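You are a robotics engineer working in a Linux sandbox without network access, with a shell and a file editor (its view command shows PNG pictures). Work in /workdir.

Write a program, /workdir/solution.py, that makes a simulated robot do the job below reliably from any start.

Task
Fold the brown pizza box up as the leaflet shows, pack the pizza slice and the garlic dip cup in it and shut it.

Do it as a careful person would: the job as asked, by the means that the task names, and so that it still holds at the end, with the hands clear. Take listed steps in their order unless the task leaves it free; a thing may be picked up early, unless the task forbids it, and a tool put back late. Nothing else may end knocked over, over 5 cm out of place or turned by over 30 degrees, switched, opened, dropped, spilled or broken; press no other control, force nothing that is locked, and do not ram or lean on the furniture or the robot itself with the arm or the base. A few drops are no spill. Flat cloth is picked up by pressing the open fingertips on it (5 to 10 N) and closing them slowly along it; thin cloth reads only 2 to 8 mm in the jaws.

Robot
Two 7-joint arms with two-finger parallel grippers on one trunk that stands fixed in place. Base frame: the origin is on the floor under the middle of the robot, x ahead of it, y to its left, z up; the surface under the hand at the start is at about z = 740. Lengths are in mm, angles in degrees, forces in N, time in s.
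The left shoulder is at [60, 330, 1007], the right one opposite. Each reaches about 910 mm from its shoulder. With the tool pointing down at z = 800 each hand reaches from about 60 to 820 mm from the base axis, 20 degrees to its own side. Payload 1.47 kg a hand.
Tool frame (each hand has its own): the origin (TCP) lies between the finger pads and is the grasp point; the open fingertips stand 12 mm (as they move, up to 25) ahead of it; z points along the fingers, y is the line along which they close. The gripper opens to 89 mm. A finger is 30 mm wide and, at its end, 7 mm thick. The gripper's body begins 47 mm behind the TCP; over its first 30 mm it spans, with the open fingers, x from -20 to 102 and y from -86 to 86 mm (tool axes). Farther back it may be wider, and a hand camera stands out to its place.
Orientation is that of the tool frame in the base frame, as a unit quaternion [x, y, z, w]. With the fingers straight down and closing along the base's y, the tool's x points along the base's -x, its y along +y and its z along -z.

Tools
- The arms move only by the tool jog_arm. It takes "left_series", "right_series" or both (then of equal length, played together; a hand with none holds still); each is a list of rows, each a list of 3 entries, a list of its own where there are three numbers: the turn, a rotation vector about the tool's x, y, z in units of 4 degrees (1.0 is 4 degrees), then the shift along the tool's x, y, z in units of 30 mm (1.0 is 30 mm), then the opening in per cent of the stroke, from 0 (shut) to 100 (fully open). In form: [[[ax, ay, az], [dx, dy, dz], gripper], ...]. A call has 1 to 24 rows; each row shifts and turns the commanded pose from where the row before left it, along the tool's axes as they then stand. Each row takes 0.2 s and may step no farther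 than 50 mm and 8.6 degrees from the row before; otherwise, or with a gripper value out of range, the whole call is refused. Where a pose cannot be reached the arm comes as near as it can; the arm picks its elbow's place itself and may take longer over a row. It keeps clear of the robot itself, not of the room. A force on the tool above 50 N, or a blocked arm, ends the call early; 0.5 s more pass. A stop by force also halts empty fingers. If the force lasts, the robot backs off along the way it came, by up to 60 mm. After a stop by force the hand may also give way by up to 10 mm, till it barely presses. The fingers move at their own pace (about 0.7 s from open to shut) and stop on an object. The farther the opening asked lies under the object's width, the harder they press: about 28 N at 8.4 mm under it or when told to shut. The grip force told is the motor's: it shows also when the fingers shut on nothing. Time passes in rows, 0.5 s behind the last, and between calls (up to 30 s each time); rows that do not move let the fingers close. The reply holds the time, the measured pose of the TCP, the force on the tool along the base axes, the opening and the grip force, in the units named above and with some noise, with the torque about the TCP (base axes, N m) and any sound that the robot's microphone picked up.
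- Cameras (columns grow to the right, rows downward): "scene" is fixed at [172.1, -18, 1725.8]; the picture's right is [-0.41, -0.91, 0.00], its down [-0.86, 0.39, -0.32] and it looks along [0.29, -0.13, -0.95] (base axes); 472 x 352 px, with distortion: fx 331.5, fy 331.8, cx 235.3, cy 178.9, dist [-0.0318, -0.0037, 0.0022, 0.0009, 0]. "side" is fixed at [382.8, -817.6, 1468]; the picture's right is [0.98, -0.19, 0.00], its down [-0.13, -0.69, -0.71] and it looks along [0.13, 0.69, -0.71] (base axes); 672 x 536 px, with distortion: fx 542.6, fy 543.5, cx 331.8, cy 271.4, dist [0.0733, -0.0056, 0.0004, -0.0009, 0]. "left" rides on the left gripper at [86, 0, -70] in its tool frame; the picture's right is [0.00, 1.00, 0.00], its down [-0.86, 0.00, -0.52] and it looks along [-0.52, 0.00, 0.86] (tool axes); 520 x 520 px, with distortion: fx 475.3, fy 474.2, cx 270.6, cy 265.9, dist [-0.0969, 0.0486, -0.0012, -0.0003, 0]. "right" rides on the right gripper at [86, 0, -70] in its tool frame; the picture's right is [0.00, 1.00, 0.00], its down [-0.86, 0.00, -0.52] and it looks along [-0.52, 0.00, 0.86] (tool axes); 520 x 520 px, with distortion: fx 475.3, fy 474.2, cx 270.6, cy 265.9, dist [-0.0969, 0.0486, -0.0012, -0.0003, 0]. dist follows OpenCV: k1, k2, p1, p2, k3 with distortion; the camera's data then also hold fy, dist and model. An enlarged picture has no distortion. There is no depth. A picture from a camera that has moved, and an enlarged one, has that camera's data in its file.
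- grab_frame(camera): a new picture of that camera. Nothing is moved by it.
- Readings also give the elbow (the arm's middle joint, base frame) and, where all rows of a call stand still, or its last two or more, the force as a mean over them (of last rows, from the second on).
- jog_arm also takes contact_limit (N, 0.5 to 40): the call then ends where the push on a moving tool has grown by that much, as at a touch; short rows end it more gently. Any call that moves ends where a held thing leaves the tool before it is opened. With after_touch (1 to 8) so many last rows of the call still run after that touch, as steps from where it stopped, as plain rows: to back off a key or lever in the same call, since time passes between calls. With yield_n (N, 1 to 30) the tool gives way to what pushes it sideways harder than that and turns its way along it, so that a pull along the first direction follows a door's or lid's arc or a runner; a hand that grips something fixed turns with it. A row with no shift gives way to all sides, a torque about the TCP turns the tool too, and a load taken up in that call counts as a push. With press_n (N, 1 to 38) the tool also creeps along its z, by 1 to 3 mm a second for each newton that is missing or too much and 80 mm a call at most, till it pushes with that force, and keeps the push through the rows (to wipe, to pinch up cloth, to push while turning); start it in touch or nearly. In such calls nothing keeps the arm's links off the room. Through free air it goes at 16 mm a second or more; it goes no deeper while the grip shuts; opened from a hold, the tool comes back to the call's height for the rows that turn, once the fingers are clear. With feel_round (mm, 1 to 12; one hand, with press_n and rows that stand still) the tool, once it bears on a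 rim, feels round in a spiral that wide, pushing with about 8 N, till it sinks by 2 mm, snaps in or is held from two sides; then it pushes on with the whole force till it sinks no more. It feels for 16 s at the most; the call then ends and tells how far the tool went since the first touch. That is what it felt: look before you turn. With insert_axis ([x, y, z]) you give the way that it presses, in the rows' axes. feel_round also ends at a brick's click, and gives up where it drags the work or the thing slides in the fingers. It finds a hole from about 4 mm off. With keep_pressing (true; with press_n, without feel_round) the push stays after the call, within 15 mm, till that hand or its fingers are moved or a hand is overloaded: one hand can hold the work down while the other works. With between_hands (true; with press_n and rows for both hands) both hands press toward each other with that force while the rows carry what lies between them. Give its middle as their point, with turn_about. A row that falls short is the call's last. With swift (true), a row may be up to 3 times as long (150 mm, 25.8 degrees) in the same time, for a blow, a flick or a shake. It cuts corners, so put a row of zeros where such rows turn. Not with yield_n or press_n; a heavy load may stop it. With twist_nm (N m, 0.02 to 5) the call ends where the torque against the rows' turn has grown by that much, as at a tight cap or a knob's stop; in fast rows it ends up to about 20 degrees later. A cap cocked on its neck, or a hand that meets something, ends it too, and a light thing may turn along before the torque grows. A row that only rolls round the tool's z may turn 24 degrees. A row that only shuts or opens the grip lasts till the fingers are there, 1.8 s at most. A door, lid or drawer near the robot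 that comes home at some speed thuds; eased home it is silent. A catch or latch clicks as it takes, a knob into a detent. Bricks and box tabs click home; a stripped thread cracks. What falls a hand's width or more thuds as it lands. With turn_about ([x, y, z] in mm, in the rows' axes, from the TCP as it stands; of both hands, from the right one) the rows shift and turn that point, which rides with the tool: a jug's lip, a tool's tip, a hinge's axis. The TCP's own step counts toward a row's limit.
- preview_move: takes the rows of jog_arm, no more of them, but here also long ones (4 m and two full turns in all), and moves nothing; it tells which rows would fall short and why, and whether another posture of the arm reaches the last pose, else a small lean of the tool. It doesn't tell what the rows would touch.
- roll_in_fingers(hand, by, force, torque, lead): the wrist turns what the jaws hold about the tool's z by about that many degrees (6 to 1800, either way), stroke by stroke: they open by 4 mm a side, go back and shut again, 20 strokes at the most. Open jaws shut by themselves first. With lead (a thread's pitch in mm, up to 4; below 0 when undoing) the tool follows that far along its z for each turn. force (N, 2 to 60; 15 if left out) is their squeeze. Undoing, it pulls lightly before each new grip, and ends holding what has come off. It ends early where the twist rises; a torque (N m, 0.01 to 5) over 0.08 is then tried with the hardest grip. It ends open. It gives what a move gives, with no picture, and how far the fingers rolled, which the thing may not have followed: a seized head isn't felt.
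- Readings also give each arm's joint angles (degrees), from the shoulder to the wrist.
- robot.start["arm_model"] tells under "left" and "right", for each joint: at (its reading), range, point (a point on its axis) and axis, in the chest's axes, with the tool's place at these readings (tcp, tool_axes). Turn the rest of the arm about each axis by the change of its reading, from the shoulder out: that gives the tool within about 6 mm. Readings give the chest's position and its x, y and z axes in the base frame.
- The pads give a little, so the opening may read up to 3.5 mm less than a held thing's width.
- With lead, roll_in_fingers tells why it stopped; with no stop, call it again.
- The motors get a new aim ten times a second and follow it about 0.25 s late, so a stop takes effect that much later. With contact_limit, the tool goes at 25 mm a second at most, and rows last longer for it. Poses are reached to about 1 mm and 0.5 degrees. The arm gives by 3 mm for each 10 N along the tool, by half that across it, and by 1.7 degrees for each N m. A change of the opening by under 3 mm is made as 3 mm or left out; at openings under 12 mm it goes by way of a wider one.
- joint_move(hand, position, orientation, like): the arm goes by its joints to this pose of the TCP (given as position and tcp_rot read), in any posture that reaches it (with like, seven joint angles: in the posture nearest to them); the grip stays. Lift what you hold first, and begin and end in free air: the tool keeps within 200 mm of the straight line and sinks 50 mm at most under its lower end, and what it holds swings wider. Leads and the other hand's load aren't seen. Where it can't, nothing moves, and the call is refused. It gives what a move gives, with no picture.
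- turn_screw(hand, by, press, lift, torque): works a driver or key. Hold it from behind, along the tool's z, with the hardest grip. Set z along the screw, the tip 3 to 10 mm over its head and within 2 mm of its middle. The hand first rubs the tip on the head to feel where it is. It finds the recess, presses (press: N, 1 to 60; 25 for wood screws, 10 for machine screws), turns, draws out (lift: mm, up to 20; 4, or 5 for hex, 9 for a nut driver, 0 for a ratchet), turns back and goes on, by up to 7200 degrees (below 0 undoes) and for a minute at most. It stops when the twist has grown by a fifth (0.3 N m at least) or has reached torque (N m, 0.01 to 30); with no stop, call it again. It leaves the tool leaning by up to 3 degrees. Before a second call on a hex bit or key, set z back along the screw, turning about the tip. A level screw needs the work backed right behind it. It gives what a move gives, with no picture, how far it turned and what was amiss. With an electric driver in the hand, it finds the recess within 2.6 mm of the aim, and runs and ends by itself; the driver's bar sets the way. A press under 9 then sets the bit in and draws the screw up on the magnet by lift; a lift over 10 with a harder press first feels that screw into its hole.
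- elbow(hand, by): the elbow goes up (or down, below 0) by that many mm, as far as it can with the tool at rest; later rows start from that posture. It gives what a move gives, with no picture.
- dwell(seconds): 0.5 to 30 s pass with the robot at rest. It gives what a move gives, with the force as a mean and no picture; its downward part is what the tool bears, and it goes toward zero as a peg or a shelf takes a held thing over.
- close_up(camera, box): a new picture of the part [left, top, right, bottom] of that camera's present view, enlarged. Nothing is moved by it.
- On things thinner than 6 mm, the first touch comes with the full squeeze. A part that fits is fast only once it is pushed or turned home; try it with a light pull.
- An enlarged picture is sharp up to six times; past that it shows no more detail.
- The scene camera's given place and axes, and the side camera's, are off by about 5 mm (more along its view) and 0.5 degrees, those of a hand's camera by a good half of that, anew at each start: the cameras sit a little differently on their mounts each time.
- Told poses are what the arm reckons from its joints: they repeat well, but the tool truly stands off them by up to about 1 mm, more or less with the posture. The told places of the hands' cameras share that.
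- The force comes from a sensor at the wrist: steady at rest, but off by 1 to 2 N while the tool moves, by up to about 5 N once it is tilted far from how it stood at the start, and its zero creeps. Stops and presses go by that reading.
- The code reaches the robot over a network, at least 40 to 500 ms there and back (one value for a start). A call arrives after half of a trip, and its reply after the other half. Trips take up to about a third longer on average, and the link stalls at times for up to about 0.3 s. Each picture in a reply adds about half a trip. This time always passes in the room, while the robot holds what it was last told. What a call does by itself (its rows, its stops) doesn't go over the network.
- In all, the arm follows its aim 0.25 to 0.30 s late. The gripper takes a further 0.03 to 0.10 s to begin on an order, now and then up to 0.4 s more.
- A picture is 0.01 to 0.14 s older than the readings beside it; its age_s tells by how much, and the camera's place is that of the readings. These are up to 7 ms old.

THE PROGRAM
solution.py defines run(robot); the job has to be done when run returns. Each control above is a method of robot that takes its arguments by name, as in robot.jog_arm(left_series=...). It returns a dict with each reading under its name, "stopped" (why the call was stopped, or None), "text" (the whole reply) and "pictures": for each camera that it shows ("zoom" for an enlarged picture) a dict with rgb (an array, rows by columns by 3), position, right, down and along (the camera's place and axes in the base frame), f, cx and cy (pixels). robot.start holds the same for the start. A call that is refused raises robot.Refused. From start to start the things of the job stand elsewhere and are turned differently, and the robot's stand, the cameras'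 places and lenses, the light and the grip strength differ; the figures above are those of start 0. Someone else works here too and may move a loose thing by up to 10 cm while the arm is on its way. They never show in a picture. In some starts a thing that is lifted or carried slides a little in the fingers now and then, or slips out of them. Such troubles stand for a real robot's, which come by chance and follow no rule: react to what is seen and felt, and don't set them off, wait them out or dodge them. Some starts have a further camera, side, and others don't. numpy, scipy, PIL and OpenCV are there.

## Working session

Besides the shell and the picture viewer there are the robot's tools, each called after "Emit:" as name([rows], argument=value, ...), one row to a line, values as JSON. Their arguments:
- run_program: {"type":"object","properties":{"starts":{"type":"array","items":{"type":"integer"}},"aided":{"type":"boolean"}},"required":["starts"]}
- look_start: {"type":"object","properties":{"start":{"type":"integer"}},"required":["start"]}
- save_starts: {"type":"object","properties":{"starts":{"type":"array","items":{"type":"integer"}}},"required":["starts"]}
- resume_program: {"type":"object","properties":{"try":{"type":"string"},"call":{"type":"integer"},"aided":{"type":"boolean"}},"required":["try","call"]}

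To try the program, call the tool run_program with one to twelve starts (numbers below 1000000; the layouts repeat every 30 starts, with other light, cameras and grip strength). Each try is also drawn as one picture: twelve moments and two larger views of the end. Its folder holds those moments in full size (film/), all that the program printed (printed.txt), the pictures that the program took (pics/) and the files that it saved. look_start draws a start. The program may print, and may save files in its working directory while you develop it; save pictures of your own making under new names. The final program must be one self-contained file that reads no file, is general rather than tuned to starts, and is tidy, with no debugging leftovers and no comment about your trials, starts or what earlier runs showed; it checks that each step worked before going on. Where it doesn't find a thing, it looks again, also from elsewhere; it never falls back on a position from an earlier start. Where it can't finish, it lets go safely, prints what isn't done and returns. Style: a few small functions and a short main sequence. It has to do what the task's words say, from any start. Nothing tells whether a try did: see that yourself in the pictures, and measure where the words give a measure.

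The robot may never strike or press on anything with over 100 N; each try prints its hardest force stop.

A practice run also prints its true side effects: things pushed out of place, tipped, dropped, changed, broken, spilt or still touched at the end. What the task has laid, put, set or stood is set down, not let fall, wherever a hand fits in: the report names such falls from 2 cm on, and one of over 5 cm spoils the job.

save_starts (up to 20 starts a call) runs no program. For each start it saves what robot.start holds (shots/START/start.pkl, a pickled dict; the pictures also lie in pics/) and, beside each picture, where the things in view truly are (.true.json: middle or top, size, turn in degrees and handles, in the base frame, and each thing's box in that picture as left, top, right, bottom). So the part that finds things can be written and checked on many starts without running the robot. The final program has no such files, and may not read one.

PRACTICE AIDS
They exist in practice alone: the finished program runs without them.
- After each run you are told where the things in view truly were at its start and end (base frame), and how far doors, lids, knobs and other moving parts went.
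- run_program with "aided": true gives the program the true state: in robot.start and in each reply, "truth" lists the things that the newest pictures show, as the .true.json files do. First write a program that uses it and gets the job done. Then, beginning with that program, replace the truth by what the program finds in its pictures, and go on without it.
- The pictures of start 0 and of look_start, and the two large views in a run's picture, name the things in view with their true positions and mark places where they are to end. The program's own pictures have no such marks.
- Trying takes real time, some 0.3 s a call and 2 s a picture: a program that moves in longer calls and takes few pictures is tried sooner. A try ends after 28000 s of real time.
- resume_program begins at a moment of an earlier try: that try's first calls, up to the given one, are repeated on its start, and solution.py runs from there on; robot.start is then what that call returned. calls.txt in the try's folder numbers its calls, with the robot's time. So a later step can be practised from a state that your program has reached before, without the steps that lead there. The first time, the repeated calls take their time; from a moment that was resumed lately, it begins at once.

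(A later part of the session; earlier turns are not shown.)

View /workdir/pics/m.png

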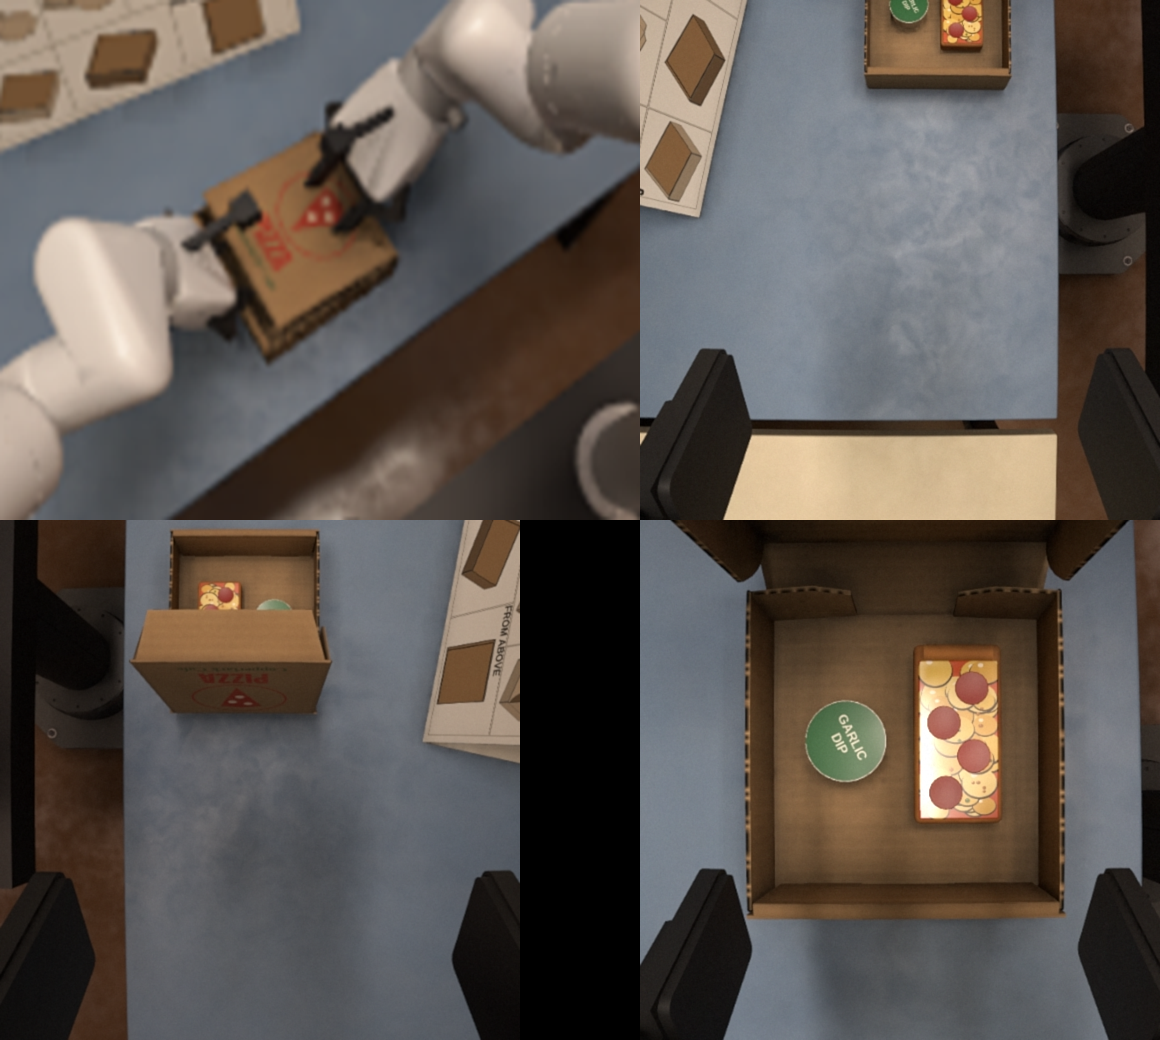

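Emit:
run_program(starts=[168,173,174,175,177,179], aided=true)

```text
start 168: the program ran to its end; ended at 924 s after 456 calls; force stops 0; side effects: none; picture: runs/091_start168/film.png
truly, at the start (base frame, mm): brown pizza box middle [516.0, -165.0, 741.0], turned 144.0 degrees; pizza slice middle [494.0, 156.0, 750.0], turned 133.0 degrees; brown pizza box inside top [515.0, -166.0, 743.0], turned 144.0 degrees; garlic dip cup middle [467.0, 281.0, 752.0], turned 90.0 degrees; brown pizza box right back ear middle [359.0, -194.0, 741.0], turned to 0.0 degrees (shut 90.0, open 0.0); brown pizza box right side middle [426.0, -100.0, 741.0], turned to 0.0 degrees (shut 90.0, open 0.0); brown pizza box back wall middle [448.0, -259.0, 741.0], turned to -0.0 degrees (shut 90.0, open 0.0); brown pizza box right front ear middle [495.0, -5.0, 741.0], turned to -0.0 degrees (shut 90.0, open 0.0); brown pizza box right lid wing middle [300.0, -292.0, 741.0], turned to 0.0 degrees (shut 90.0, open 0.0); brown pizza box lid middle [384.0, -348.0, 741.0], turned to 0.0 degrees (shut 90.0, open 0.0); brown pizza box left back ear middle [538.0, -323.0, 741.0], turned to 0.0 degrees (shut 90.0, open 0.0); brown pizza box left side middle [606.0, -229.0, 741.0], turned to 0.0 degrees (shut 90.0, open 0.0); brown pizza box front wall middle [584.0, -71.0, 741.0], turned to -0.0 degrees (shut 90.0, open 0.0); brown pizza box inner wall middle [616.0, -27.0, 741.0], turned to 0.0 degrees (shut 90.0, open 0.0); brown pizza box wall top middle [600.0, -49.0, 741.0], turned to -0.0 degrees (shut 90.0, open 0.0); brown pizza box left lid wing middle [464.0, -410.0, 741.0], turned to 0.0 degrees (shut 90.0, open 0.0)
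truly, at the end (base frame, mm): brown pizza box middle [466.0, -119.0, 741.0], turned 180.0 degrees; pizza slice middle [434.0, -130.0, 753.0], turned 179.0 degrees; brown pizza box inside top [466.0, -121.0, 743.0], turned 180.0 degrees; garlic dip cup middle [500.0, -126.0, 755.0], turned 116.0 degrees; brown pizza box wall top middle [466.0, -31.0, 790.0], turned to 81.8 degrees (shut 90.0, open 0.0); brown pizza box front wall middle [466.0, -27.0, 766.0], turned to 89.5 degrees (shut 90.0, open 0.0); brown pizza box inner wall middle [466.0, -35.0, 767.0], turned to 97.3 degrees (shut 90.0, open 0.0); brown pizza box lid flap middle [466.0, -39.0, 763.0], turned to 85.1 degrees (shut 90.0, open 0.0); brown pizza box left front ear middle [524.0, -31.0, 766.0], turned to 89.6 degrees (shut 90.0, open 0.0); brown pizza box right front ear middle [409.0, -30.0, 765.0], turned to 89.6 degrees (shut 90.0, open 0.0); brown pizza box lid middle [466.0, -126.0, 786.0], turned to 94.6 degrees (shut 90.0, open 0.0); brown pizza box right lid wing middle [385.0, -123.0, 767.0], turned to 95.4 degrees (shut 90.0, open 0.0); brown pizza box right side middle [379.0, -119.0, 766.0], turned to 90.7 degrees (shut 90.0, open 0.0); brown pizza box left lid wing middle [546.0, -124.0, 767.0], turned to 94.9 degrees (shut 90.0, open 0.0); brown pizza box left side middle [552.0, -120.0, 766.0], turned to 89.6 degrees (shut 90.0, open 0.0); brown pizza box back wall middle [465.0, -212.0, 766.0], turned to 87.5 degrees (shut 90.0, open 0.0)
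truly, parts that move: brown pizza box right back ear turns from 90 (shut) to 0 (open) degrees: 0 at the start, -67.6 to 152.1 on the way, 89.5 at the end; brown pizza box right side turns from 90 (shut) to 0 (open) degrees: 0 at the start, 0 to 157.5 on the way, 90.7 at the end; brown pizza box back wall turns from 90 (shut) to 0 (open) degrees: -0 at the start, -0.1 to 90.5 on the way, 87.5 at the end; brown pizza box right front ear turns from 90 (shut) to 0 (open) degrees: -0 at the start, -67.6 to 144.7 on the way, 89.6 at the end; brown pizza box right lid wing turns from 90 (shut) to 0 (open) degrees: 0 at the start, 0 to 161.7 on the way, 95.4 at the end; brown pizza box lid turns from 90 (shut) to 0 (open) degrees: 0 at the start, -1.4 to 94.7 on the way, 94.6 at the end; brown pizza box left back ear turns from 90 (shut) to 0 (open) degrees: 0 at the start, -45.4 to 152.5 on the way, 89.4 at the end; brown pizza box left side turns from 90 (shut) to 0 (open) degrees: 0 at the start, 0 to 151.2 on the way, 89.6 at the end

start 173: the program ran to its end; ended at 818 s after 430 calls; force stops 0; side effects: none; picture: runs/091_start173/film.png
truly, at the start (base frame, mm): brown pizza box middle [433.0, -188.0, 741.0], turned 176.0 degrees; pizza slice middle [540.0, 57.0, 750.0], turned -127.0 degrees; brown pizza box inside top [433.0, -190.0, 743.0], turned 176.0 degrees; garlic dip cup middle [441.0, 182.0, 752.0], turned 101.0 degrees; brown pizza box back wall middle [425.0, -304.0, 741.0], turned to -0.0 degrees (shut 90.0, open 0.0); brown pizza box right back ear middle [315.0, -296.0, 741.0], turned to 0.0 degrees (shut 90.0, open 0.0); brown pizza box left back ear middle [535.0, -311.0, 741.0], turned to 0.0 degrees (shut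 90.0, open 0.0); brown pizza box inner wall middle [445.0, -19.0, 741.0], turned to 0.0 degrees (shut 90.0, open 0.0); brown pizza box right side middle [323.0, -181.0, 741.0], turned to 0.0 degrees (shut 90.0, open 0.0); brown pizza box lid middle [418.0, -414.0, 741.0], turned to 0.0 degrees (shut 90.0, open 0.0); brown pizza box left side middle [543.0, -196.0, 741.0], turned to 0.0 degrees (shut 90.0, open 0.0); brown pizza box left front ear middle [551.0, -79.0, 741.0], turned to -0.0 degrees (shut 90.0, open 0.0); brown pizza box right lid wing middle [317.0, -410.0, 741.0], turned to 0.0 degrees (shut 90.0, open 0.0); brown pizza box wall top middle [443.0, -45.0, 741.0], turned to -0.0 degrees (shut 90.0, open 0.0); brown pizza box left lid wing middle [518.0, -424.0, 741.0], turned to 0.0 degrees (shut 90.0, open 0.0); brown pizza box front wall middle [441.0, -73.0, 741.0], turned to -0.0 degrees (shut 90.0, open 0.0)
truly, at the end (base frame, mm): brown pizza box middle [451.0, -119.0, 741.0], turned -179.0 degrees; pizza slice middle [420.0, -130.0, 753.0], turned -180.0 degrees; brown pizza box inside top [452.0, -120.0, 743.0], turned -179.0 degrees; garlic dip cup middle [488.0, -123.0, 755.0], turned 143.0 degrees; brown pizza box wall top middle [451.0, -30.0, 790.0], turned to 82.8 degrees (shut 90.0, open 0.0); brown pizza box front wall middle [451.0, -27.0, 766.0], turned to 89.4 degrees (shut 90.0, open 0.0); brown pizza box inner wall middle [451.0, -34.0, 767.0], turned to 96.2 degrees (shut 90.0, open 0.0); brown pizza box lid flap middle [451.0, -39.0, 763.0], turned to 85.1 degrees (shut 90.0, open 0.0); brown pizza box right front ear middle [394.0, -31.0, 765.0], turned to 89.6 degrees (shut 90.0, open 0.0); brown pizza box left front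 ear middle [508.0, -30.0, 766.0], turned to 89.6 degrees (shut 90.0, open 0.0); brown pizza box lid middle [452.0, -126.0, 786.0], turned to 94.6 degrees (shut 90.0, open 0.0); brown pizza box right lid wing middle [371.0, -124.0, 767.0], turned to 94.9 degrees (shut 90.0, open 0.0); brown pizza box right side middle [365.0, -120.0, 766.0], turned to 90.4 degrees (shut 90.0, open 0.0); brown pizza box left lid wing middle [532.0, -123.0, 767.0], turned to 95.1 degrees (shut 90.0, open 0.0); brown pizza box left side middle [538.0, -118.0, 766.0], turned to 89.8 degrees (shut 90.0, open 0.0); brown pizza box back wall middle [452.0, -211.0, 766.0], turned to 87.5 degrees (shut 90.0, open 0.0)
truly, parts that move: brown pizza box back wall turns from 90 (shut) to 0 (open) degrees: -0 at the start, -1.6 to 90.5 on the way, 87.5 at the end; brown pizza box right back ear turns from 90 (shut) to 0 (open) degrees: 0 at the start, -68.5 to 150 on the way, 89.4 at the end; brown pizza box left back ear turns from 90 (shut) to 0 (open) degrees: 0 at the start, -42 to 150.9 on the way, 89.4 at the end; brown pizza box inner wall turns from 90 (shut) to 0 (open) degrees: 0 at the start, -1.3 to 102.9 on the way, 96.2 at the end; brown pizza box right side turns from 90 (shut) to 0 (open) degrees: 0 at the start, 0 to 157.7 on the way, 90.4 at the end; brown pizza box lid turns from 90 (shut) to 0 (open) degrees: 0 at the start, -1.2 to 94.7 on the way, 94.6 at the end; brown pizza box left side turns from 90 (shut) to 0 (open) degrees: 0 at the start, 0 to 150.2 on the way, 89.8 at the end; brown pizza box left front ear turns from 90 (shut) to 0 (open) degrees: -0 at the start, -42 to 144.7 on the way, 89.6 at the end

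start 174: the program ran to its end; ended at 818 s after 442 calls; force stops 0; side effects: none; picture: runs/091_start174/film.png
truly, at the start (base frame, mm): brown pizza box middle [457.0, -84.0, 741.0], turned 170.0 degrees; pizza slice middle [422.0, 181.0, 750.0], turned 168.0 degrees; brown pizza box inside top [457.0, -86.0, 743.0], turned 170.0 degrees; garlic dip cup middle [628.0, 233.0, 752.0], turned -139.0 degrees; brown pizza box back wall middle [437.0, -198.0, 741.0], turned to -0.0 degrees (shut 90.0, open 0.0); brown pizza box right side middle [348.0, -65.0, 741.0], turned to 0.0 degrees (shut 90.0, open 0.0); brown pizza box left side middle [566.0, -103.0, 741.0], turned to 0.0 degrees (shut 90.0, open 0.0); brown pizza box right back ear middle [328.0, -178.0, 741.0], turned to 0.0 degrees (shut 90.0, open 0.0); brown pizza box left back ear middle [546.0, -217.0, 741.0], turned to 0.0 degrees (shut 90.0, open 0.0); brown pizza box front wall middle [477.0, 30.0, 741.0], turned to -0.0 degrees (shut 90.0, open 0.0); brown pizza box wall top middle [482.0, 57.0, 741.0], turned to -0.0 degrees (shut 90.0, open 0.0); brown pizza box right front ear middle [369.0, 51.0, 741.0], turned to -0.0 degrees (shut 90.0, open 0.0); brown pizza box left front ear middle [586.0, 12.0, 741.0], turned to -0.0 degrees (shut 90.0, open 0.0); brown pizza box lid middle [418.0, -307.0, 741.0], turned to 0.0 degrees (shut 90.0, open 0.0); brown pizza box inner wall middle [487.0, 83.0, 741.0], turned to 0.0 degrees (shut 90.0, open 0.0); brown pizza box right lid wing middle [318.0, -293.0, 741.0], turned to 0.0 degrees (shut 90.0, open 0.0)
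truly, at the end (base frame, mm): brown pizza box middle [449.0, -130.0, 741.0], turned 179.0 degrees; pizza slice middle [416.0, -141.0, 753.0], turned 179.0 degrees; brown pizza box inside top [449.0, -131.0, 743.0], turned 179.0 degrees; garlic dip cup middle [484.0, -138.0, 755.0], turned -111.0 degrees; brown pizza box wall top middle [450.0, -41.0, 790.0], turned to 81.0 degrees (shut 90.0, open 0.0); brown pizza box front wall middle [450.0, -38.0, 766.0], turned to 89.5 degrees (shut 90.0, open 0.0); brown pizza box inner wall middle [450.0, -45.0, 767.0], turned to 98.0 degrees (shut 90.0, open 0.0); brown pizza box lid flap middle [450.0, -50.0, 763.0], turned to 85.1 degrees (shut 90.0, open 0.0); brown pizza box right front ear middle [394.0, -40.0, 765.0], turned to 89.6 degrees (shut 90.0, open 0.0); brown pizza box left front ear middle [507.0, -42.0, 765.0], turned to 89.6 degrees (shut 90.0, open 0.0); brown pizza box lid middle [449.0, -137.0, 786.0], turned to 94.6 degrees (shut 90.0, open 0.0); brown pizza box right side middle [363.0, -128.0, 766.0], turned to 91.0 degrees (shut 90.0, open 0.0); brown pizza box right lid wing middle [368.0, -133.0, 767.0], turned to 95.3 degrees (shut 90.0, open 0.0); brown pizza box left lid wing middle [529.0, -136.0, 767.0], turned to 95.5 degrees (shut 90.0, open 0.0); brown pizza box left side middle [535.0, -131.0, 766.0], turned to 90.6 degrees (shut 90.0, open 0.0); brown pizza box back wall middle [447.0, -222.0, 766.0], turned to 87.5 degrees (shut 90.0, open 0.0)
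truly, parts that move: brown pizza box back wall turns from 90 (shut) to 0 (open) degrees: -0 at the start, -0.1 to 90.5 on the way, 87.5 at the end; brown pizza box right side turns from 90 (shut) to 0 (open) degrees: 0 at the start, 0 to 157.4 on the way, 91 at the end; brown pizza box left side turns from 90 (shut) to 0 (open) degrees: 0 at the start, 0 to 147.1 on the way, 90.6 at the end; brown pizza box right back ear turns from 90 (shut) to 0 (open) degrees: 0 at the start, -67.2 to 150.7 on the way, 89.5 at the end; brown pizza box left back ear turns from 90 (shut) to 0 (open) degrees: 0 at the start, -29.2 to 150.5 on the way, 89.5 at the end; brown pizza box front wall turns from 90 (shut) to 0 (open) degrees: -0 at the start, -0.2 to 90.6 on the way, 89.5 at the end; brown pizza box wall top turns from 90 (shut) to 0 (open) degrees: -0 at the start, -0 to 97.2 on the way, 81 at the end; brown pizza box right front ear turns from 90 (shut) to 0 (open) degrees: -0 at the start, -67.3 to 145.5 on the way, 89.6 at the end

start 175: the program ran to its end; ended at 860 s after 427 calls; force stops 0; side effects: none; picture: runs/091_start175/film.png
truly, at the start (base frame, mm): brown pizza box middle [447.0, -214.0, 741.0], turned 155.0 degrees; pizza slice middle [594.0, 136.0, 750.0], turned 146.0 degrees; brown pizza box inside top [447.0, -216.0, 743.0], turned 155.0 degrees; garlic dip cup middle [419.0, 87.0, 752.0], turned 2.0 degrees; brown pizza box right side middle [347.0, -167.0, 741.0], turned to 0.0 degrees (shut 90.0, open 0.0); brown pizza box back wall middle [398.0, -319.0, 741.0], turned to -0.0 degrees (shut 90.0, open 0.0); brown pizza box right back ear middle [298.0, -272.0, 741.0], turned to 0.0 degrees (shut 90.0, open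 0.0); brown pizza box left side middle [548.0, -261.0, 741.0], turned to 0.0 degrees (shut 90.0, open 0.0); brown pizza box front wall middle [496.0, -109.0, 741.0], turned to -0.0 degrees (shut 90.0, open 0.0); brown pizza box right front ear middle [397.0, -61.0, 741.0], turned to -0.0 degrees (shut 90.0, open 0.0); brown pizza box left back ear middle [499.0, -365.0, 741.0], turned to 0.0 degrees (shut 90.0, open 0.0); brown pizza box wall top middle [508.0, -85.0, 741.0], turned to -0.0 degrees (shut 90.0, open 0.0); brown pizza box lid middle [352.0, -419.0, 741.0], turned to 0.0 degrees (shut 90.0, open 0.0); brown pizza box inner wall middle [519.0, -60.0, 741.0], turned to 0.0 degrees (shut 90.0, open 0.0); brown pizza box left front ear middle [597.0, -155.0, 741.0], turned to -0.0 degrees (shut 90.0, open 0.0); brown pizza box right lid wing middle [259.0, -380.0, 741.0], turned to 0.0 degrees (shut 90.0, open 0.0)
truly, at the end (base frame, mm): brown pizza box middle [452.0, -114.0, 741.0], turned 179.0 degrees; pizza slice middle [420.0, -125.0, 753.0], turned 179.0 degrees; brown pizza box inside top [452.0, -115.0, 743.0], turned 179.0 degrees; brown pizza box wall top middle [453.0, -25.0, 790.0], turned to 81.8 degrees (shut 90.0, open 0.0); brown pizza box front wall middle [453.0, -22.0, 766.0], turned to 89.5 degrees (shut 90.0, open 0.0); brown pizza box inner wall middle [453.0, -29.0, 767.0], turned to 97.3 degrees (shut 90.0, open 0.0); brown pizza box lid flap middle [453.0, -33.0, 763.0], turned to 85.1 degrees (shut 90.0, open 0.0); brown pizza box left front ear middle [511.0, -26.0, 766.0], turned to 89.6 degrees (shut 90.0, open 0.0); brown pizza box right front ear middle [396.0, -25.0, 765.0], turned to 89.6 degrees (shut 90.0, open 0.0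); brown pizza box lid middle [452.0, -121.0, 786.0], turned to 94.6 degrees (shut 90.0, open 0.0); brown pizza box left lid wing middle [532.0, -119.0, 767.0], turned to 95.3 degrees (shut 90.0, open 0.0); brown pizza box left side middle [539.0, -114.0, 766.0], turned to 89.6 degrees (shut 90.0, open 0.0); brown pizza box right lid wing middle [372.0, -117.0, 767.0], turned to 95.1 degrees (shut 90.0, open 0.0); brown pizza box right side middle [366.0, -113.0, 766.0], turned to 91.1 degrees (shut 90.0, open 0.0); brown pizza box back wall middle [451.0, -206.0, 766.0], turned to 87.5 degrees (shut 90.0, open 0.0); brown pizza box left back ear middle [511.0, -203.0, 766.0], turned to 89.4 degrees (shut 90.0, open 0.0)
truly, parts that move: brown pizza box right side turns from 90 (shut) to 0 (open) degrees: 0 at the start, 0 to 155.9 on the way, 91.1 at the end; brown pizza box back wall turns from 90 (shut) to 0 (open) degrees: -0 at the start, -0.2 to 90.5 on the way, 87.5 at the end; brown pizza box right back ear turns from 90 (shut) to 0 (open) degrees: 0 at the start, -62.6 to 151 on the way, 89.5 at the end; brown pizza box left side turns from 90 (shut) to 0 (open) degrees: 0 at the start, 0 to 148.2 on the way, 89.6 at the end; brown pizza box front wall turns from 90 (shut) to 0 (open) degrees: -0 at the start, -0.1 to 90.5 on the way, 89.5 at the end; brown pizza box right front ear turns from 90 (shut) to 0 (open) degrees: -0 at the start, -62.6 to 144.6 on the way, 89.6 at the end; brown pizza box left back ear turns from 90 (shut) to 0 (open) degrees: 0 at the start, -33.8 to 151 on the way, 89.4 at the end; brown pizza box wall top turns from 90 (shut) to 0 (open) degrees: -0 at the start, -0 to 97.5 on the way, 81.8 at the end

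start 177: the program ran to its end; ended at 838 s after 453 calls; force stops 0; side effects: none; picture: runs/091_start177/film.png
truly, at the start (base frame, mm): brown pizza box middle [457.0, 50.0, 741.0], turned 155.0 degrees; pizza slice middle [727.0, 180.0, 750.0], turned -34.0 degrees; brown pizza box inside top [456.0, 49.0, 743.0], turned 155.0 degrees; garlic dip cup middle [488.0, 358.0, 752.0], turned 52.0 degrees; brown pizza box back wall middle [408.0, -55.0, 741.0], turned to -0.0 degrees (shut 90.0, open 0.0); brown pizza box left back ear middle [508.0, -101.0, 741.0], turned to 0.0 degrees (shut 90.0, open 0.0); brown pizza box left side middle [557.0, 4.0, 741.0], turned to 0.0 degrees (shut 90.0, open 0.0); brown pizza box lid middle [361.0, -155.0, 741.0], turned to -0.0 degrees (shut 90.0, open 0.0); brown pizza box left lid wing middle [451.0, -200.0, 741.0], turned to 0.0 degrees (shut 90.0, open 0.0); brown pizza box right back ear middle [308.0, -7.0, 741.0], turned to 0.0 degrees (shut 90.0, open 0.0); brown pizza box right side middle [357.0, 97.0, 741.0], turned to 0.0 degrees (shut 90.0, open 0.0); brown pizza box right front ear middle [406.0, 204.0, 741.0], turned to -0.0 degrees (shut 90.0, open 0.0); brown pizza box front wall middle [506.0, 155.0, 741.0], turned to -0.0 degrees (shut 90.0, open 0.0); brown pizza box right lid wing middle [269.0, -115.0, 741.0], turned to 0.0 degrees (shut 90.0, open 0.0); brown pizza box left front ear middle [607.0, 110.0, 741.0], turned to -0.0 degrees (shut 90.0, open 0.0); brown pizza box wall top middle [517.0, 180.0, 741.0], turned to -0.0 degrees (shut 90.0, open 0.0)
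truly, at the end (base frame, mm): brown pizza box middle [465.0, -119.0, 741.0], turned 178.0 degrees; pizza slice middle [434.0, -120.0, 753.0], turned -2.0 degrees; brown pizza box inside top [465.0, -121.0, 743.0], turned 178.0 degrees; garlic dip cup middle [502.0, -126.0, 755.0], turned 66.0 degrees; brown pizza box wall top middle [468.0, -31.0, 790.0], turned to 80.4 degrees (shut 90.0, open 0.0); brown pizza box front wall middle [468.0, -28.0, 766.0], turned to 89.5 degrees (shut 90.0, open 0.0); brown pizza box inner wall middle [468.0, -35.0, 767.0], turned to 98.7 degrees (shut 90.0, open 0.0); brown pizza box lid flap middle [468.0, -39.0, 763.0], turned to 86.1 degrees (shut 90.0, open 0.0); brown pizza box left front ear middle [526.0, -33.0, 766.0], turned to 89.6 degrees (shut 90.0, open 0.0); brown pizza box right front ear middle [411.0, -29.0, 765.0], turned to 89.6 degrees (shut 90.0, open 0.0); brown pizza box lid middle [465.0, -126.0, 786.0], turned to 93.8 degrees (shut 90.0, open 0.0); brown pizza box left lid wing middle [546.0, -126.0, 767.0], turned to 94.7 degrees (shut 90.0, open 0.0); brown pizza box left side middle [552.0, -122.0, 766.0], turned to 89.5 degrees (shut 90.0, open 0.0); brown pizza box right lid wing middle [385.0, -121.0, 767.0], turned to 95.3 degrees (shut 90.0, open 0.0); brown pizza box right side middle [379.0, -117.0, 766.0], turned to 90.4 degrees (shut 90.0, open 0.0); brown pizza box back wall middle [463.0, -212.0, 766.0], turned to 88.4 degrees (shut 90.0, open 0.0)
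truly, parts that move: brown pizza box back wall turns from 90 (shut) to 0 (open) degrees: -0 at the start, -0.2 to 90.5 on the way, 88.4 at the end; brown pizza box left back ear turns from 90 (shut) to 0 (open) degrees: 0 at the start, -36 to 152.5 on the way, 89.5 at the end; brown pizza box left side turns from 90 (shut) to 0 (open) degrees: 0 at the start, 0 to 148.7 on the way, 89.5 at the end; brown pizza box lid turns from 90 (shut) to 0 (open) degrees: -0 at the start, -1.4 to 93.8 on the way, 93.8 at the end; brown pizza box left lid wing turns from 90 (shut) to 0 (open) degrees: 0 at the start, 0 to 161.1 on the way, 94.7 at the end; brown pizza box right back ear turns from 90 (shut) to 0 (open) degrees: 0 at the start, -63.5 to 150.3 on the way, 89.5 at the end; brown pizza box right side turns from 90 (shut) to 0 (open) degrees: 0 at the start, 0 to 156.2 on the way, 90.4 at the end; brown pizza box right front ear turns from 90 (shut) to 0 (open) degrees: -0 at the start, -63.6 to 143.7 on the way, 89.6 at the end

start 179: the program ran to its end; ended at 892 s after 457 calls; force stops 0; side effects: none; picture: runs/091_start179/film.png
truly, at the start (base frame, mm): brown pizza box middle [534.0, -169.0, 741.0], turned -161.0 degrees; pizza slice middle [541.0, 122.0, 750.0], turned -45.0 degrees; brown pizza box inside top [535.0, -171.0, 743.0], turned -161.0 degrees; garlic dip cup middle [679.0, 32.0, 752.0], turned -27.0 degrees; brown pizza box inner wall middle [480.0, -8.0, 741.0], turned to 0.0 degrees (shut 90.0, open 0.0); brown pizza box right side middle [429.0, -205.0, 741.0], turned to 0.0 degrees (shut 90.0, open 0.0); brown pizza box wall top middle [489.0, -34.0, 741.0], turned to -0.0 degrees (shut 90.0, open 0.0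); brown pizza box right front ear middle [392.0, -93.0, 741.0], turned to -0.0 degrees (shut 90.0, open 0.0); brown pizza box right back ear middle [466.0, -314.0, 741.0], turned to 0.0 degrees (shut 90.0, open 0.0); brown pizza box front wall middle [497.0, -60.0, 741.0], turned to -0.0 degrees (shut 90.0, open 0.0); brown pizza box left front ear middle [602.0, -23.0, 741.0], turned to -0.0 degrees (shut 90.0, open 0.0); brown pizza box back wall middle [571.0, -279.0, 741.0], turned to -0.0 degrees (shut 90.0, open 0.0); brown pizza box left side middle [639.0, -134.0, 741.0], turned to 0.0 degrees (shut 90.0, open 0.0); brown pizza box right lid wing middle [511.0, -419.0, 741.0], turned to 0.0 degrees (shut 90.0, open 0.0); brown pizza box left back ear middle [675.0, -244.0, 741.0], turned to 0.0 degrees (shut 90.0, open 0.0); brown pizza box lid middle [606.0, -384.0, 741.0], turned to 0.0 degrees (shut 90.0, open 0.0)
truly, at the end (base frame, mm): brown pizza box middle [508.0, -115.0, 741.0], turned -179.0 degrees; pizza slice middle [476.0, -115.0, 753.0], turned 1.0 degrees; brown pizza box inside top [508.0, -116.0, 743.0], turned -179.0 degrees; garlic dip cup middle [544.0, -120.0, 755.0], turned 19.0 degrees; brown pizza box wall top middle [507.0, -26.0, 790.0], turned to 80.7 degrees (shut 90.0, open 0.0); brown pizza box front wall middle [507.0, -23.0, 766.0], turned to 89.5 degrees (shut 90.0, open 0.0); brown pizza box inner wall middle [507.0, -30.0, 767.0], turned to 98.3 degrees (shut 90.0, open 0.0); brown pizza box lid flap middle [507.0, -35.0, 763.0], turned to 85.1 degrees (shut 90.0, open 0.0); brown pizza box right front ear middle [450.0, -27.0, 766.0], turned to 89.6 degrees (shut 90.0, open 0.0); brown pizza box left front ear middle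 [564.0, -25.0, 765.0], turned to 89.6 degrees (shut 90.0, open 0.0); brown pizza box lid middle [509.0, -122.0, 786.0], turned to 94.6 degrees (shut 90.0, open 0.0); brown pizza box right lid wing middle [428.0, -121.0, 767.0], turned to 94.9 degrees (shut 90.0, open 0.0); brown pizza box right side middle [422.0, -116.0, 766.0], turned to 90.0 degrees (shut 90.0, open 0.0); brown pizza box left side middle [595.0, -113.0, 766.0], turned to 90.5 degrees (shut 90.0, open 0.0); brown pizza box left lid wing middle [589.0, -118.0, 767.0], turned to 93.9 degrees (shut 90.0, open 0.0); brown pizza box back wall middle [510.0, -207.0, 766.0], turned to 87.5 degrees (shut 90.0, open 0.0)
truly, parts that move: brown pizza box inner wall turns from 90 (shut) to 0 (open) degrees: 0 at the start, 0 to 106 on the way, 98.3 at the end; brown pizza box right side turns from 90 (shut) to 0 (open) degrees: 0 at the start, 0 to 157 on the way, 90 at the end; brown pizza box wall top turns from 90 (shut) to 0 (open) degrees: -0 at the start, -0.2 to 97.2 on the way, 80.7 at the end; brown pizza box right front ear turns from 90 (shut) to 0 (open) degrees: -0 at the start, -66.2 to 145.2 on the way, 89.6 at the end; brown pizza box right back ear turns from 90 (shut) to 0 (open) degrees: 0 at the start, -66.2 to 153 on the way, 89.4 at the end; brown pizza box front wall turns from 90 (shut) to 0 (open) degrees: -0 at the start, -0.1 to 90.5 on the way, 89.5 at the end; brown pizza box left front ear turns from 90 (shut) to 0 (open) degrees: -0 at the start, -27.9 to 145.4 on the way, 89.6 at the end; brown pizza box back wall turns from 90 (shut) to 0 (open) degrees: -0 at the start, -0.8 to 90.5 on the way, 87.5 at the end
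```

```bash
cd /workdir; cat tr.sh; ./tr.sh 091; grep -h "^food" runs/091_start175/log.txt; for s in 168 177; do echo == $s; sed -n '/STEP 17/,$p' runs/091_start$s/log.txt | cut -c1-230; done
```

```text
#!/bin/bash
# ./tr.sh <run no>: troubles of each start of a run
cd /workdir; for d in runs/$1_start*; do echo "== $d: $(grep -c . $d/log.txt) lines; $(grep STEP $d/log.txt | tail -1)"; grep -n "^[a-z][a-z ]*: \|JOLT\|MISSED [0-24-9]\|FAILED\|RESIST\|flipped\|Error\|>> .*meet\|thud\|stopped\|^end" $d/log.txt | cut -c1-${W:-170} | head -${N:-14}; done
== runs/091_start168: 241 lines; STEP 18  #456 t=924 at [ 465.9 -118.6] -0
240:end [-0.1 -0.1] #455 t=921 box[ 0.1 -0.4] yaw0.3 | Rfe=90 Lfe=90 fw=90 wt=82 iw=97 Rbe=90 Lbe=89 bw=88 lid=95 Rw=95 Lw=95 fl=85
== runs/091_start173: 236 lines; STEP 18  #430 t=818 at [ 452.  -118.2] 0
235:end [-0.1 -0.1] #429 t=815 box[-1.  -0.8] yaw0.5 | Rfe=90 Lfe=90 fw=89 wt=83 iw=96 Rbe=89 Lbe=89 bw=88 lid=95 Rw=95 Lw=95 fl=85
== runs/091_start174: 234 lines; STEP 18  #442 t=818 at [ 447.5 -129.8] -1
218:shut the lid: the lid jams
233:end [-0.1 -0.1] #441 t=815 box[ 1.5 -0.2] yaw0.1 | Rfe=90 Lfe=90 fw=90 wt=81 iw=98 Rbe=90 Lbe=90 bw=88 lid=95 Rw=95 Lw=96 fl=85
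== runs/091_start175: 234 lines; STEP 18  #427 t=860 at [ 452.4 -113.7] -1
233:end [-0.1 -0.1] #426 t=857 box[-0.4 -0.3] yaw-0.4 | Rfe=90 Lfe=90 fw=90 wt=82 iw=97 Rbe=90 Lbe=89 bw=88 lid=95 Rw=95 Lw=95 fl=85
== runs/091_start177: 242 lines; STEP 18  #453 t=838 at [ 466.1 -118. ] -2
206:pack the slice: the pizza slice is not between the fingers
241:end [-0.1 -0.1] #452 t=834 box[-1.1 -1. ] yaw-0.2 | Rfe=90 Lfe=90 fw=90 wt=80 iw=99 Rbe=90 Lbe=90 bw=88 lid=94 Rw=95 Lw=95 fl=86
== runs/091_start179: 242 lines; STEP 18  #457 t=892 at [ 506.9 -113.4] 1
241:end [-0.1 -0.1] #456 t=890 box[ 1.1 -1.6] yaw-0.1 | Rfe=90 Lfe=90 fw=90 wt=81 iw=98 Rbe=89 Lbe=90 bw=88 lid=95 Rw=95 Lw=94 fl=85
food #365 pizza slice  true(box)[140.4 253.7  10. ] yaw57 tilt0 err[3. 4.] 1.1
food #367 pizza slice  true(box)[140.4 253.7  10. ] yaw57 tilt0 err[0.7 1.5] 1.1
food #376 pizza slice  true(box)[-31.9 -10.9  13. ] yaw90 tilt0 err[0. 5.] 1.0
food #384 dip cup  true(box)[-33.8 202.9  12. ] yaw92 tilt0 err[ 0. -1.] -47.0
food #386 dip cup - true(box)[-33.8 202.9  12. ] yaw92 tilt0
food #395 dip cup  true(box)[35.2 -6.  15. ] yaw146 tilt0 err[ 0. -1.] -55.0
== 168
STEP 17 shut the lid #424 t=853 at [ 465.4 -120.8] -1
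locate 56  #426 t=856 box[-0.3 -0.4] yaw-0.4 | Rs=91 Ls=90 Rfe=90 Lfe=90 fw=90 wt=82 iw=98 Lbe=86 lid=-1 Rw=96 Lw=95 fl=69
90         L p[  0.2 121.1  45.4] e[0.2 0.2 0.4] F[-0.9  1.4 -0.2] g49.6 R p[  -1.  -137.8  210.1] e[-1.   0.5  0.6] F[-2.1 -1.1  2.8] g50.0 | Rs=91 Ls=90 Rfe=90 Lfe=90 fw=90 wt=82 iw=98 bw=81 lid=6 Rw=96 Lw=95 fl=69
70         L p[  0.2 121.6  45.5] e[0.2 0.7 0.5] F[-1.2  3.6 -0.1] g49.6 R p[ -0.8 -64.3  91.3] e[-0.8 -0.8  1.3] F[-2.5 -2.4  4.3] g50.0 | Rfe=90 Lfe=90 fw=90 wt=82 iw=98 Rbe=90 Lbe=90 bw=90 lid=67 Rw=96 Lw=95 fl=69
tuck       L p[ 0.7 93.1 97.8] e[0.7 0.6 0. ] F[-0.2  4.2  0.4] g49.6 R p[ -0.3 -64.4  91.3] e[-0.3 -0.9  1.3] F[-2.  -2.6  3.7] g50.0 | Rfe=90 Lfe=90 fw=90 wt=82 iw=97 Rbe=89 Lbe=89 bw=85 lid=74 Rw=96 Lw=95 fl=112
lower79    L p[ 0.2 96.4 85.8] e[0.2 0.2 0.3] F[ 0.1  3.6 -1.1] g49.6 R p[ -0.2 -60.6  88.6] e[-0.2 -0.6  3.7] F[-2.4 -2.3  9.1] g50.0 | Rfe=90 Lfe=90 fw=90 wt=82 iw=97 Rbe=89 Lbe=89 bw=87 lid=76 Rw=96 Lw=95 fl=114
lower83    L p[  0.5 100.   76.6] e[ 0.5  0.6 -0.2] F[-0.1  3.1 -1.6] g49.6 R p[ -0.3 -59.3  86.3] e[-0.3 -0.6  3.8] F[-2.7 -2.4 10.8] g50.4 | Rfe=90 Lfe=90 fw=90 wt=82 iw=97 Rbe=90 Lbe=89 bw=88 lid=79 Rw=96 Lw=95 fl=110
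lower86    L p[ -0.2 102.1  74.4] e[-0.2  0.  -0.4] F[-0.6  3.5 -1.9] g49.6 R p[ -0.2 -57.8  85.1] e[-0.2 -0.   4.5] F[-3.  -2.3 12.2] g50.4 | Rfe=90 Lfe=90 fw=90 wt=82 iw=97 Rbe=90 Lbe=90 bw=89 lid=80 Rw=96 Lw=95 fl=108
lower88    L p[ -0.  104.2  73.6] e[-0.   0.1 -0.1] F[-0.5  3.8 -2. ] g49.6 R p[  0.1 -57.8  83.8] e[ 0.1 -0.6  4.5] F[-2.6 -2.4 13.1] g50.8 | Rfe=90 Lfe=90 fw=90 wt=82 iw=97 Rbe=90 Lbe=89 bw=88 lid=82 Rw=96 Lw=95 fl=104
out        L p[  0.   67.2 111.6] e[0.  0.2 0.4] F[-0.7  1.3 -0.3] g49.6 R p[ -1.  -57.3  80.4] e[-1.  -0.1  1.1] F[-2.1 -0.6  4.1] g49.6 | Rfe=90 Lfe=90 fw=90 wt=82 iw=97 Rbe=90 Lbe=89 bw=88 lid=89 Rw=96 Lw=95 fl=90
lower88    L p[ 0.6 68.7 90. ] e[0.6 0.  0.6] F[-0.6  1.2  0. ] g49.6 R p[ -0.9 -57.4  80.4] e[-0.9 -0.2  1.1] F[-2.3 -0.7  3.9] g50.0 | Rfe=90 Lfe=90 fw=90 wt=82 iw=97 Rbe=90 Lbe=89 bw=88 lid=89 Rw=96 Lw=95 fl=90
lower92    L p[ 0.8 69.1 79. ] e[ 0.8 -0.   0.8] F[-0.5  1.3 -0.1] g49.6 R p[ -0.6 -56.8  77.9] e[-0.6 -0.6  1.3] F[-2.5 -0.3  4. ] g50.0 | Rfe=90 Lfe=90 fw=90 wt=82 iw=97 Rbe=90 Lbe=89 bw=88 lid=92 Rw=96 Lw=95 fl=88
top 43.2   L p[ 1.1 68.8 71.5] e[0.1 0.  1.8] F[-1.7  2.   4.2] g49.6 R p[ -0.6 -56.7  77.4] e[-0.6 -0.5  0.8] F[-1.8 -0.5  1.8] g50.0 | Rfe=90 Lfe=90 fw=90 wt=82 iw=97 Rbe=90 Lbe=89 bw=88 lid=95 Rw=95 Lw=95 fl=85
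locate 55  #453 t=918 box[ 0.1 -0.4] yaw0.3 | Rs=91 Ls=90 Rfe=90 Lfe=90 fw=90 wt=82 iw=97 bw=88 lid=95 Rw=95 Lw=95 fl=85
end [-0.1 -0.1] #455 t=921 box[ 0.1 -0.4] yaw0.3 | Rfe=90 Lfe=90 fw=90 wt=82 iw=97 Rbe=90 Lbe=89 bw=88 lid=95 Rw=95 Lw=95 fl=85
STEP 18  #456 t=924 at [ 465.9 -118.6] -0
== 177
STEP 17 shut the lid #421 t=772 at [ 463.9 -121.9] -2
locate 56  #423 t=774 box[-1.1 -1. ] yaw-0.2 | Rs=90 Ls=89 Rfe=90 Lfe=90 fw=90 wt=80 iw=99 Rbe=86 Lbe=85 bw=30 Rw=95 Lw=95
90         L p[ -1.1 120.9  45.5] e[-1.1 -0.1  0.5] F[-0.1 -0.1 -2.4] g50.0 R p[  -0.5 -139.   210.1] e[-0.5 -0.8  0.6] F[-0.8 -0.5  0.7] g50.0 | Rs=90 Ls=89 Rfe=90 Lfe=90 fw=90 wt=80 iw=99 bw=80 lid=6 Rw=95 Lw=95 fl=69
70         L p[ -1.2 121.8  45.6] e[-1.2  0.8  0.6] F[-0.7  1.6 -2. ] g50.0 R p[ -0.6 -65.2  91.6] e[-0.6 -1.7  1.6] F[ 0.6 -3.2  2.8] g50.4 | Rfe=90 Lfe=90 fw=90 wt=80 iw=99 Rbe=90 Lbe=90 bw=90 lid=65 Rw=95 Lw=95 fl=69
tuck       L p[-0.5 93.8 98.7] e[-0.5  1.3  0.9] F[ 0.4  1.8 -1.2] g50.0 R p[ -0.5 -65.   91. ] e[-0.5 -1.5  1. ] F[-0.7 -2.3  2. ] g50.4 | Rfe=90 Lfe=90 fw=90 wt=80 iw=99 Rbe=89 Lbe=89 bw=86 lid=72 Rw=95 Lw=95 fl=111
lower79    L p[-0.8 97.4 86.4] e[-0.8  1.2  0.9] F[ 0.   2.1 -2.3] g50.0 R p[  0.1 -61.7  88.5] e[ 0.1 -1.7  3.6] F[-2.4 -2.2  7.1] g50.8 | Rfe=90 Lfe=90 fw=90 wt=80 iw=99 Rbe=89 Lbe=89 bw=87 lid=75 Rw=95 Lw=95 fl=111
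lower83    L p[ -0.9 100.5  77.2] e[-0.9  1.   0.4] F[ 0.3  1.5 -2.9] g50.0 R p[  0.1 -59.6  86.4] e[ 0.1 -0.9  3.9] F[-2.4 -2.   8.8] g50.8 | Rfe=90 Lfe=90 fw=90 wt=80 iw=99 Rbe=90 Lbe=90 bw=89 lid=77 Rw=95 Lw=95 fl=110
lower86    L p[ -1.4 103.3  74.8] e[-1.4  1.2  0. ] F[ 0.1  2.  -3.3] g50.0 R p[  0.4 -59.2  85.2] e[ 0.4 -1.4  4.6] F[-2.3 -2.5 11.2] g51.2 | Rfe=90 Lfe=90 fw=90 wt=80 iw=99 Rbe=90 Lbe=90 bw=89 lid=79 Rw=95 Lw=95 fl=105
lower88    L p[ -1.  104.9  74.6] e[-1.   0.8  0.9] F[-0.8  1.9 -3.4] g50.0 R p[  0.3 -58.5  84.4] e[ 0.3 -1.3  5.1] F[-2.1 -2.4 10.2] g50.8 | Rfe=90 Lfe=90 fw=90 wt=80 iw=99 Rbe=90 Lbe=90 bw=89 lid=80 Rw=95 Lw=95 fl=102
out        L p[ -0.5  67.6 112.1] e[-0.5  0.6  0.9] F[ 0.  -0.6 -2.1] g50.0 R p[ -0.5 -58.1  80.1] e[-0.5 -0.9  0.8] F[-0.4 -0.   1. ] g50.0 | Rfe=90 Lfe=90 fw=90 wt=80 iw=99 Rbe=90 Lbe=90 bw=89 lid=88 Rw=95 Lw=95 fl=91
lower88    L p[-0.5 69.2 90.5] e[-0.5  0.5  1.1] F[-0.4 -0.6 -1.9] g50.0 R p[ -0.5 -58.2  80.1] e[-0.5 -1.   0.8] F[-0.4 -0.2  0.8] g50.0 | Rfe=90 Lfe=90 fw=90 wt=80 iw=99 Rbe=90 Lbe=90 bw=89 lid=88 Rw=95 Lw=95 fl=91
lower92    L p[-0.9 69.1 79.2] e[-0.9 -0.1  1. ] F[-0.3 -0.4 -2.2] g50.0 R p[ -0.4 -57.4  78.2] e[-0.4 -1.2  1.6] F[-0.4 -0.9  3.3] g50.0 | Rfe=90 Lfe=90 fw=90 wt=80 iw=99 Rbe=90 Lbe=90 bw=89 lid=90 Rw=95 Lw=95 fl=89
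top 43.8   L p[-0.8 68.7 72.1] e[ 0.1 -0.3  1.9] F[-0.8 -0.1  1.6] g50.0 R p[ -1.1 -57.1  76.9] e[-1.1 -1.   0.3] F[-0.4 -0.1  0.4] g50.0 | Rfe=90 Lfe=90 fw=90 wt=80 iw=99 Rbe=90 Lbe=90 bw=88 lid=94 Rw=95 Lw=95 fl=86
locate 56  #450 t=832 box[-1.1 -1. ] yaw-0.2 | Rs=90 Ls=90 Rfe=90 Lfe=90 fw=90 wt=80 iw=99 bw=88 lid=94 Rw=95 Lw=95 fl=86
end [-0.1 -0.1] #452 t=834 box[-1.1 -1. ] yaw-0.2 | Rfe=90 Lfe=90 fw=90 wt=80 iw=99 Rbe=90 Lbe=90 bw=88 lid=94 Rw=95 Lw=95 fl=86
STEP 18  #453 t=838 at [ 466.1 -118. ] -2
```

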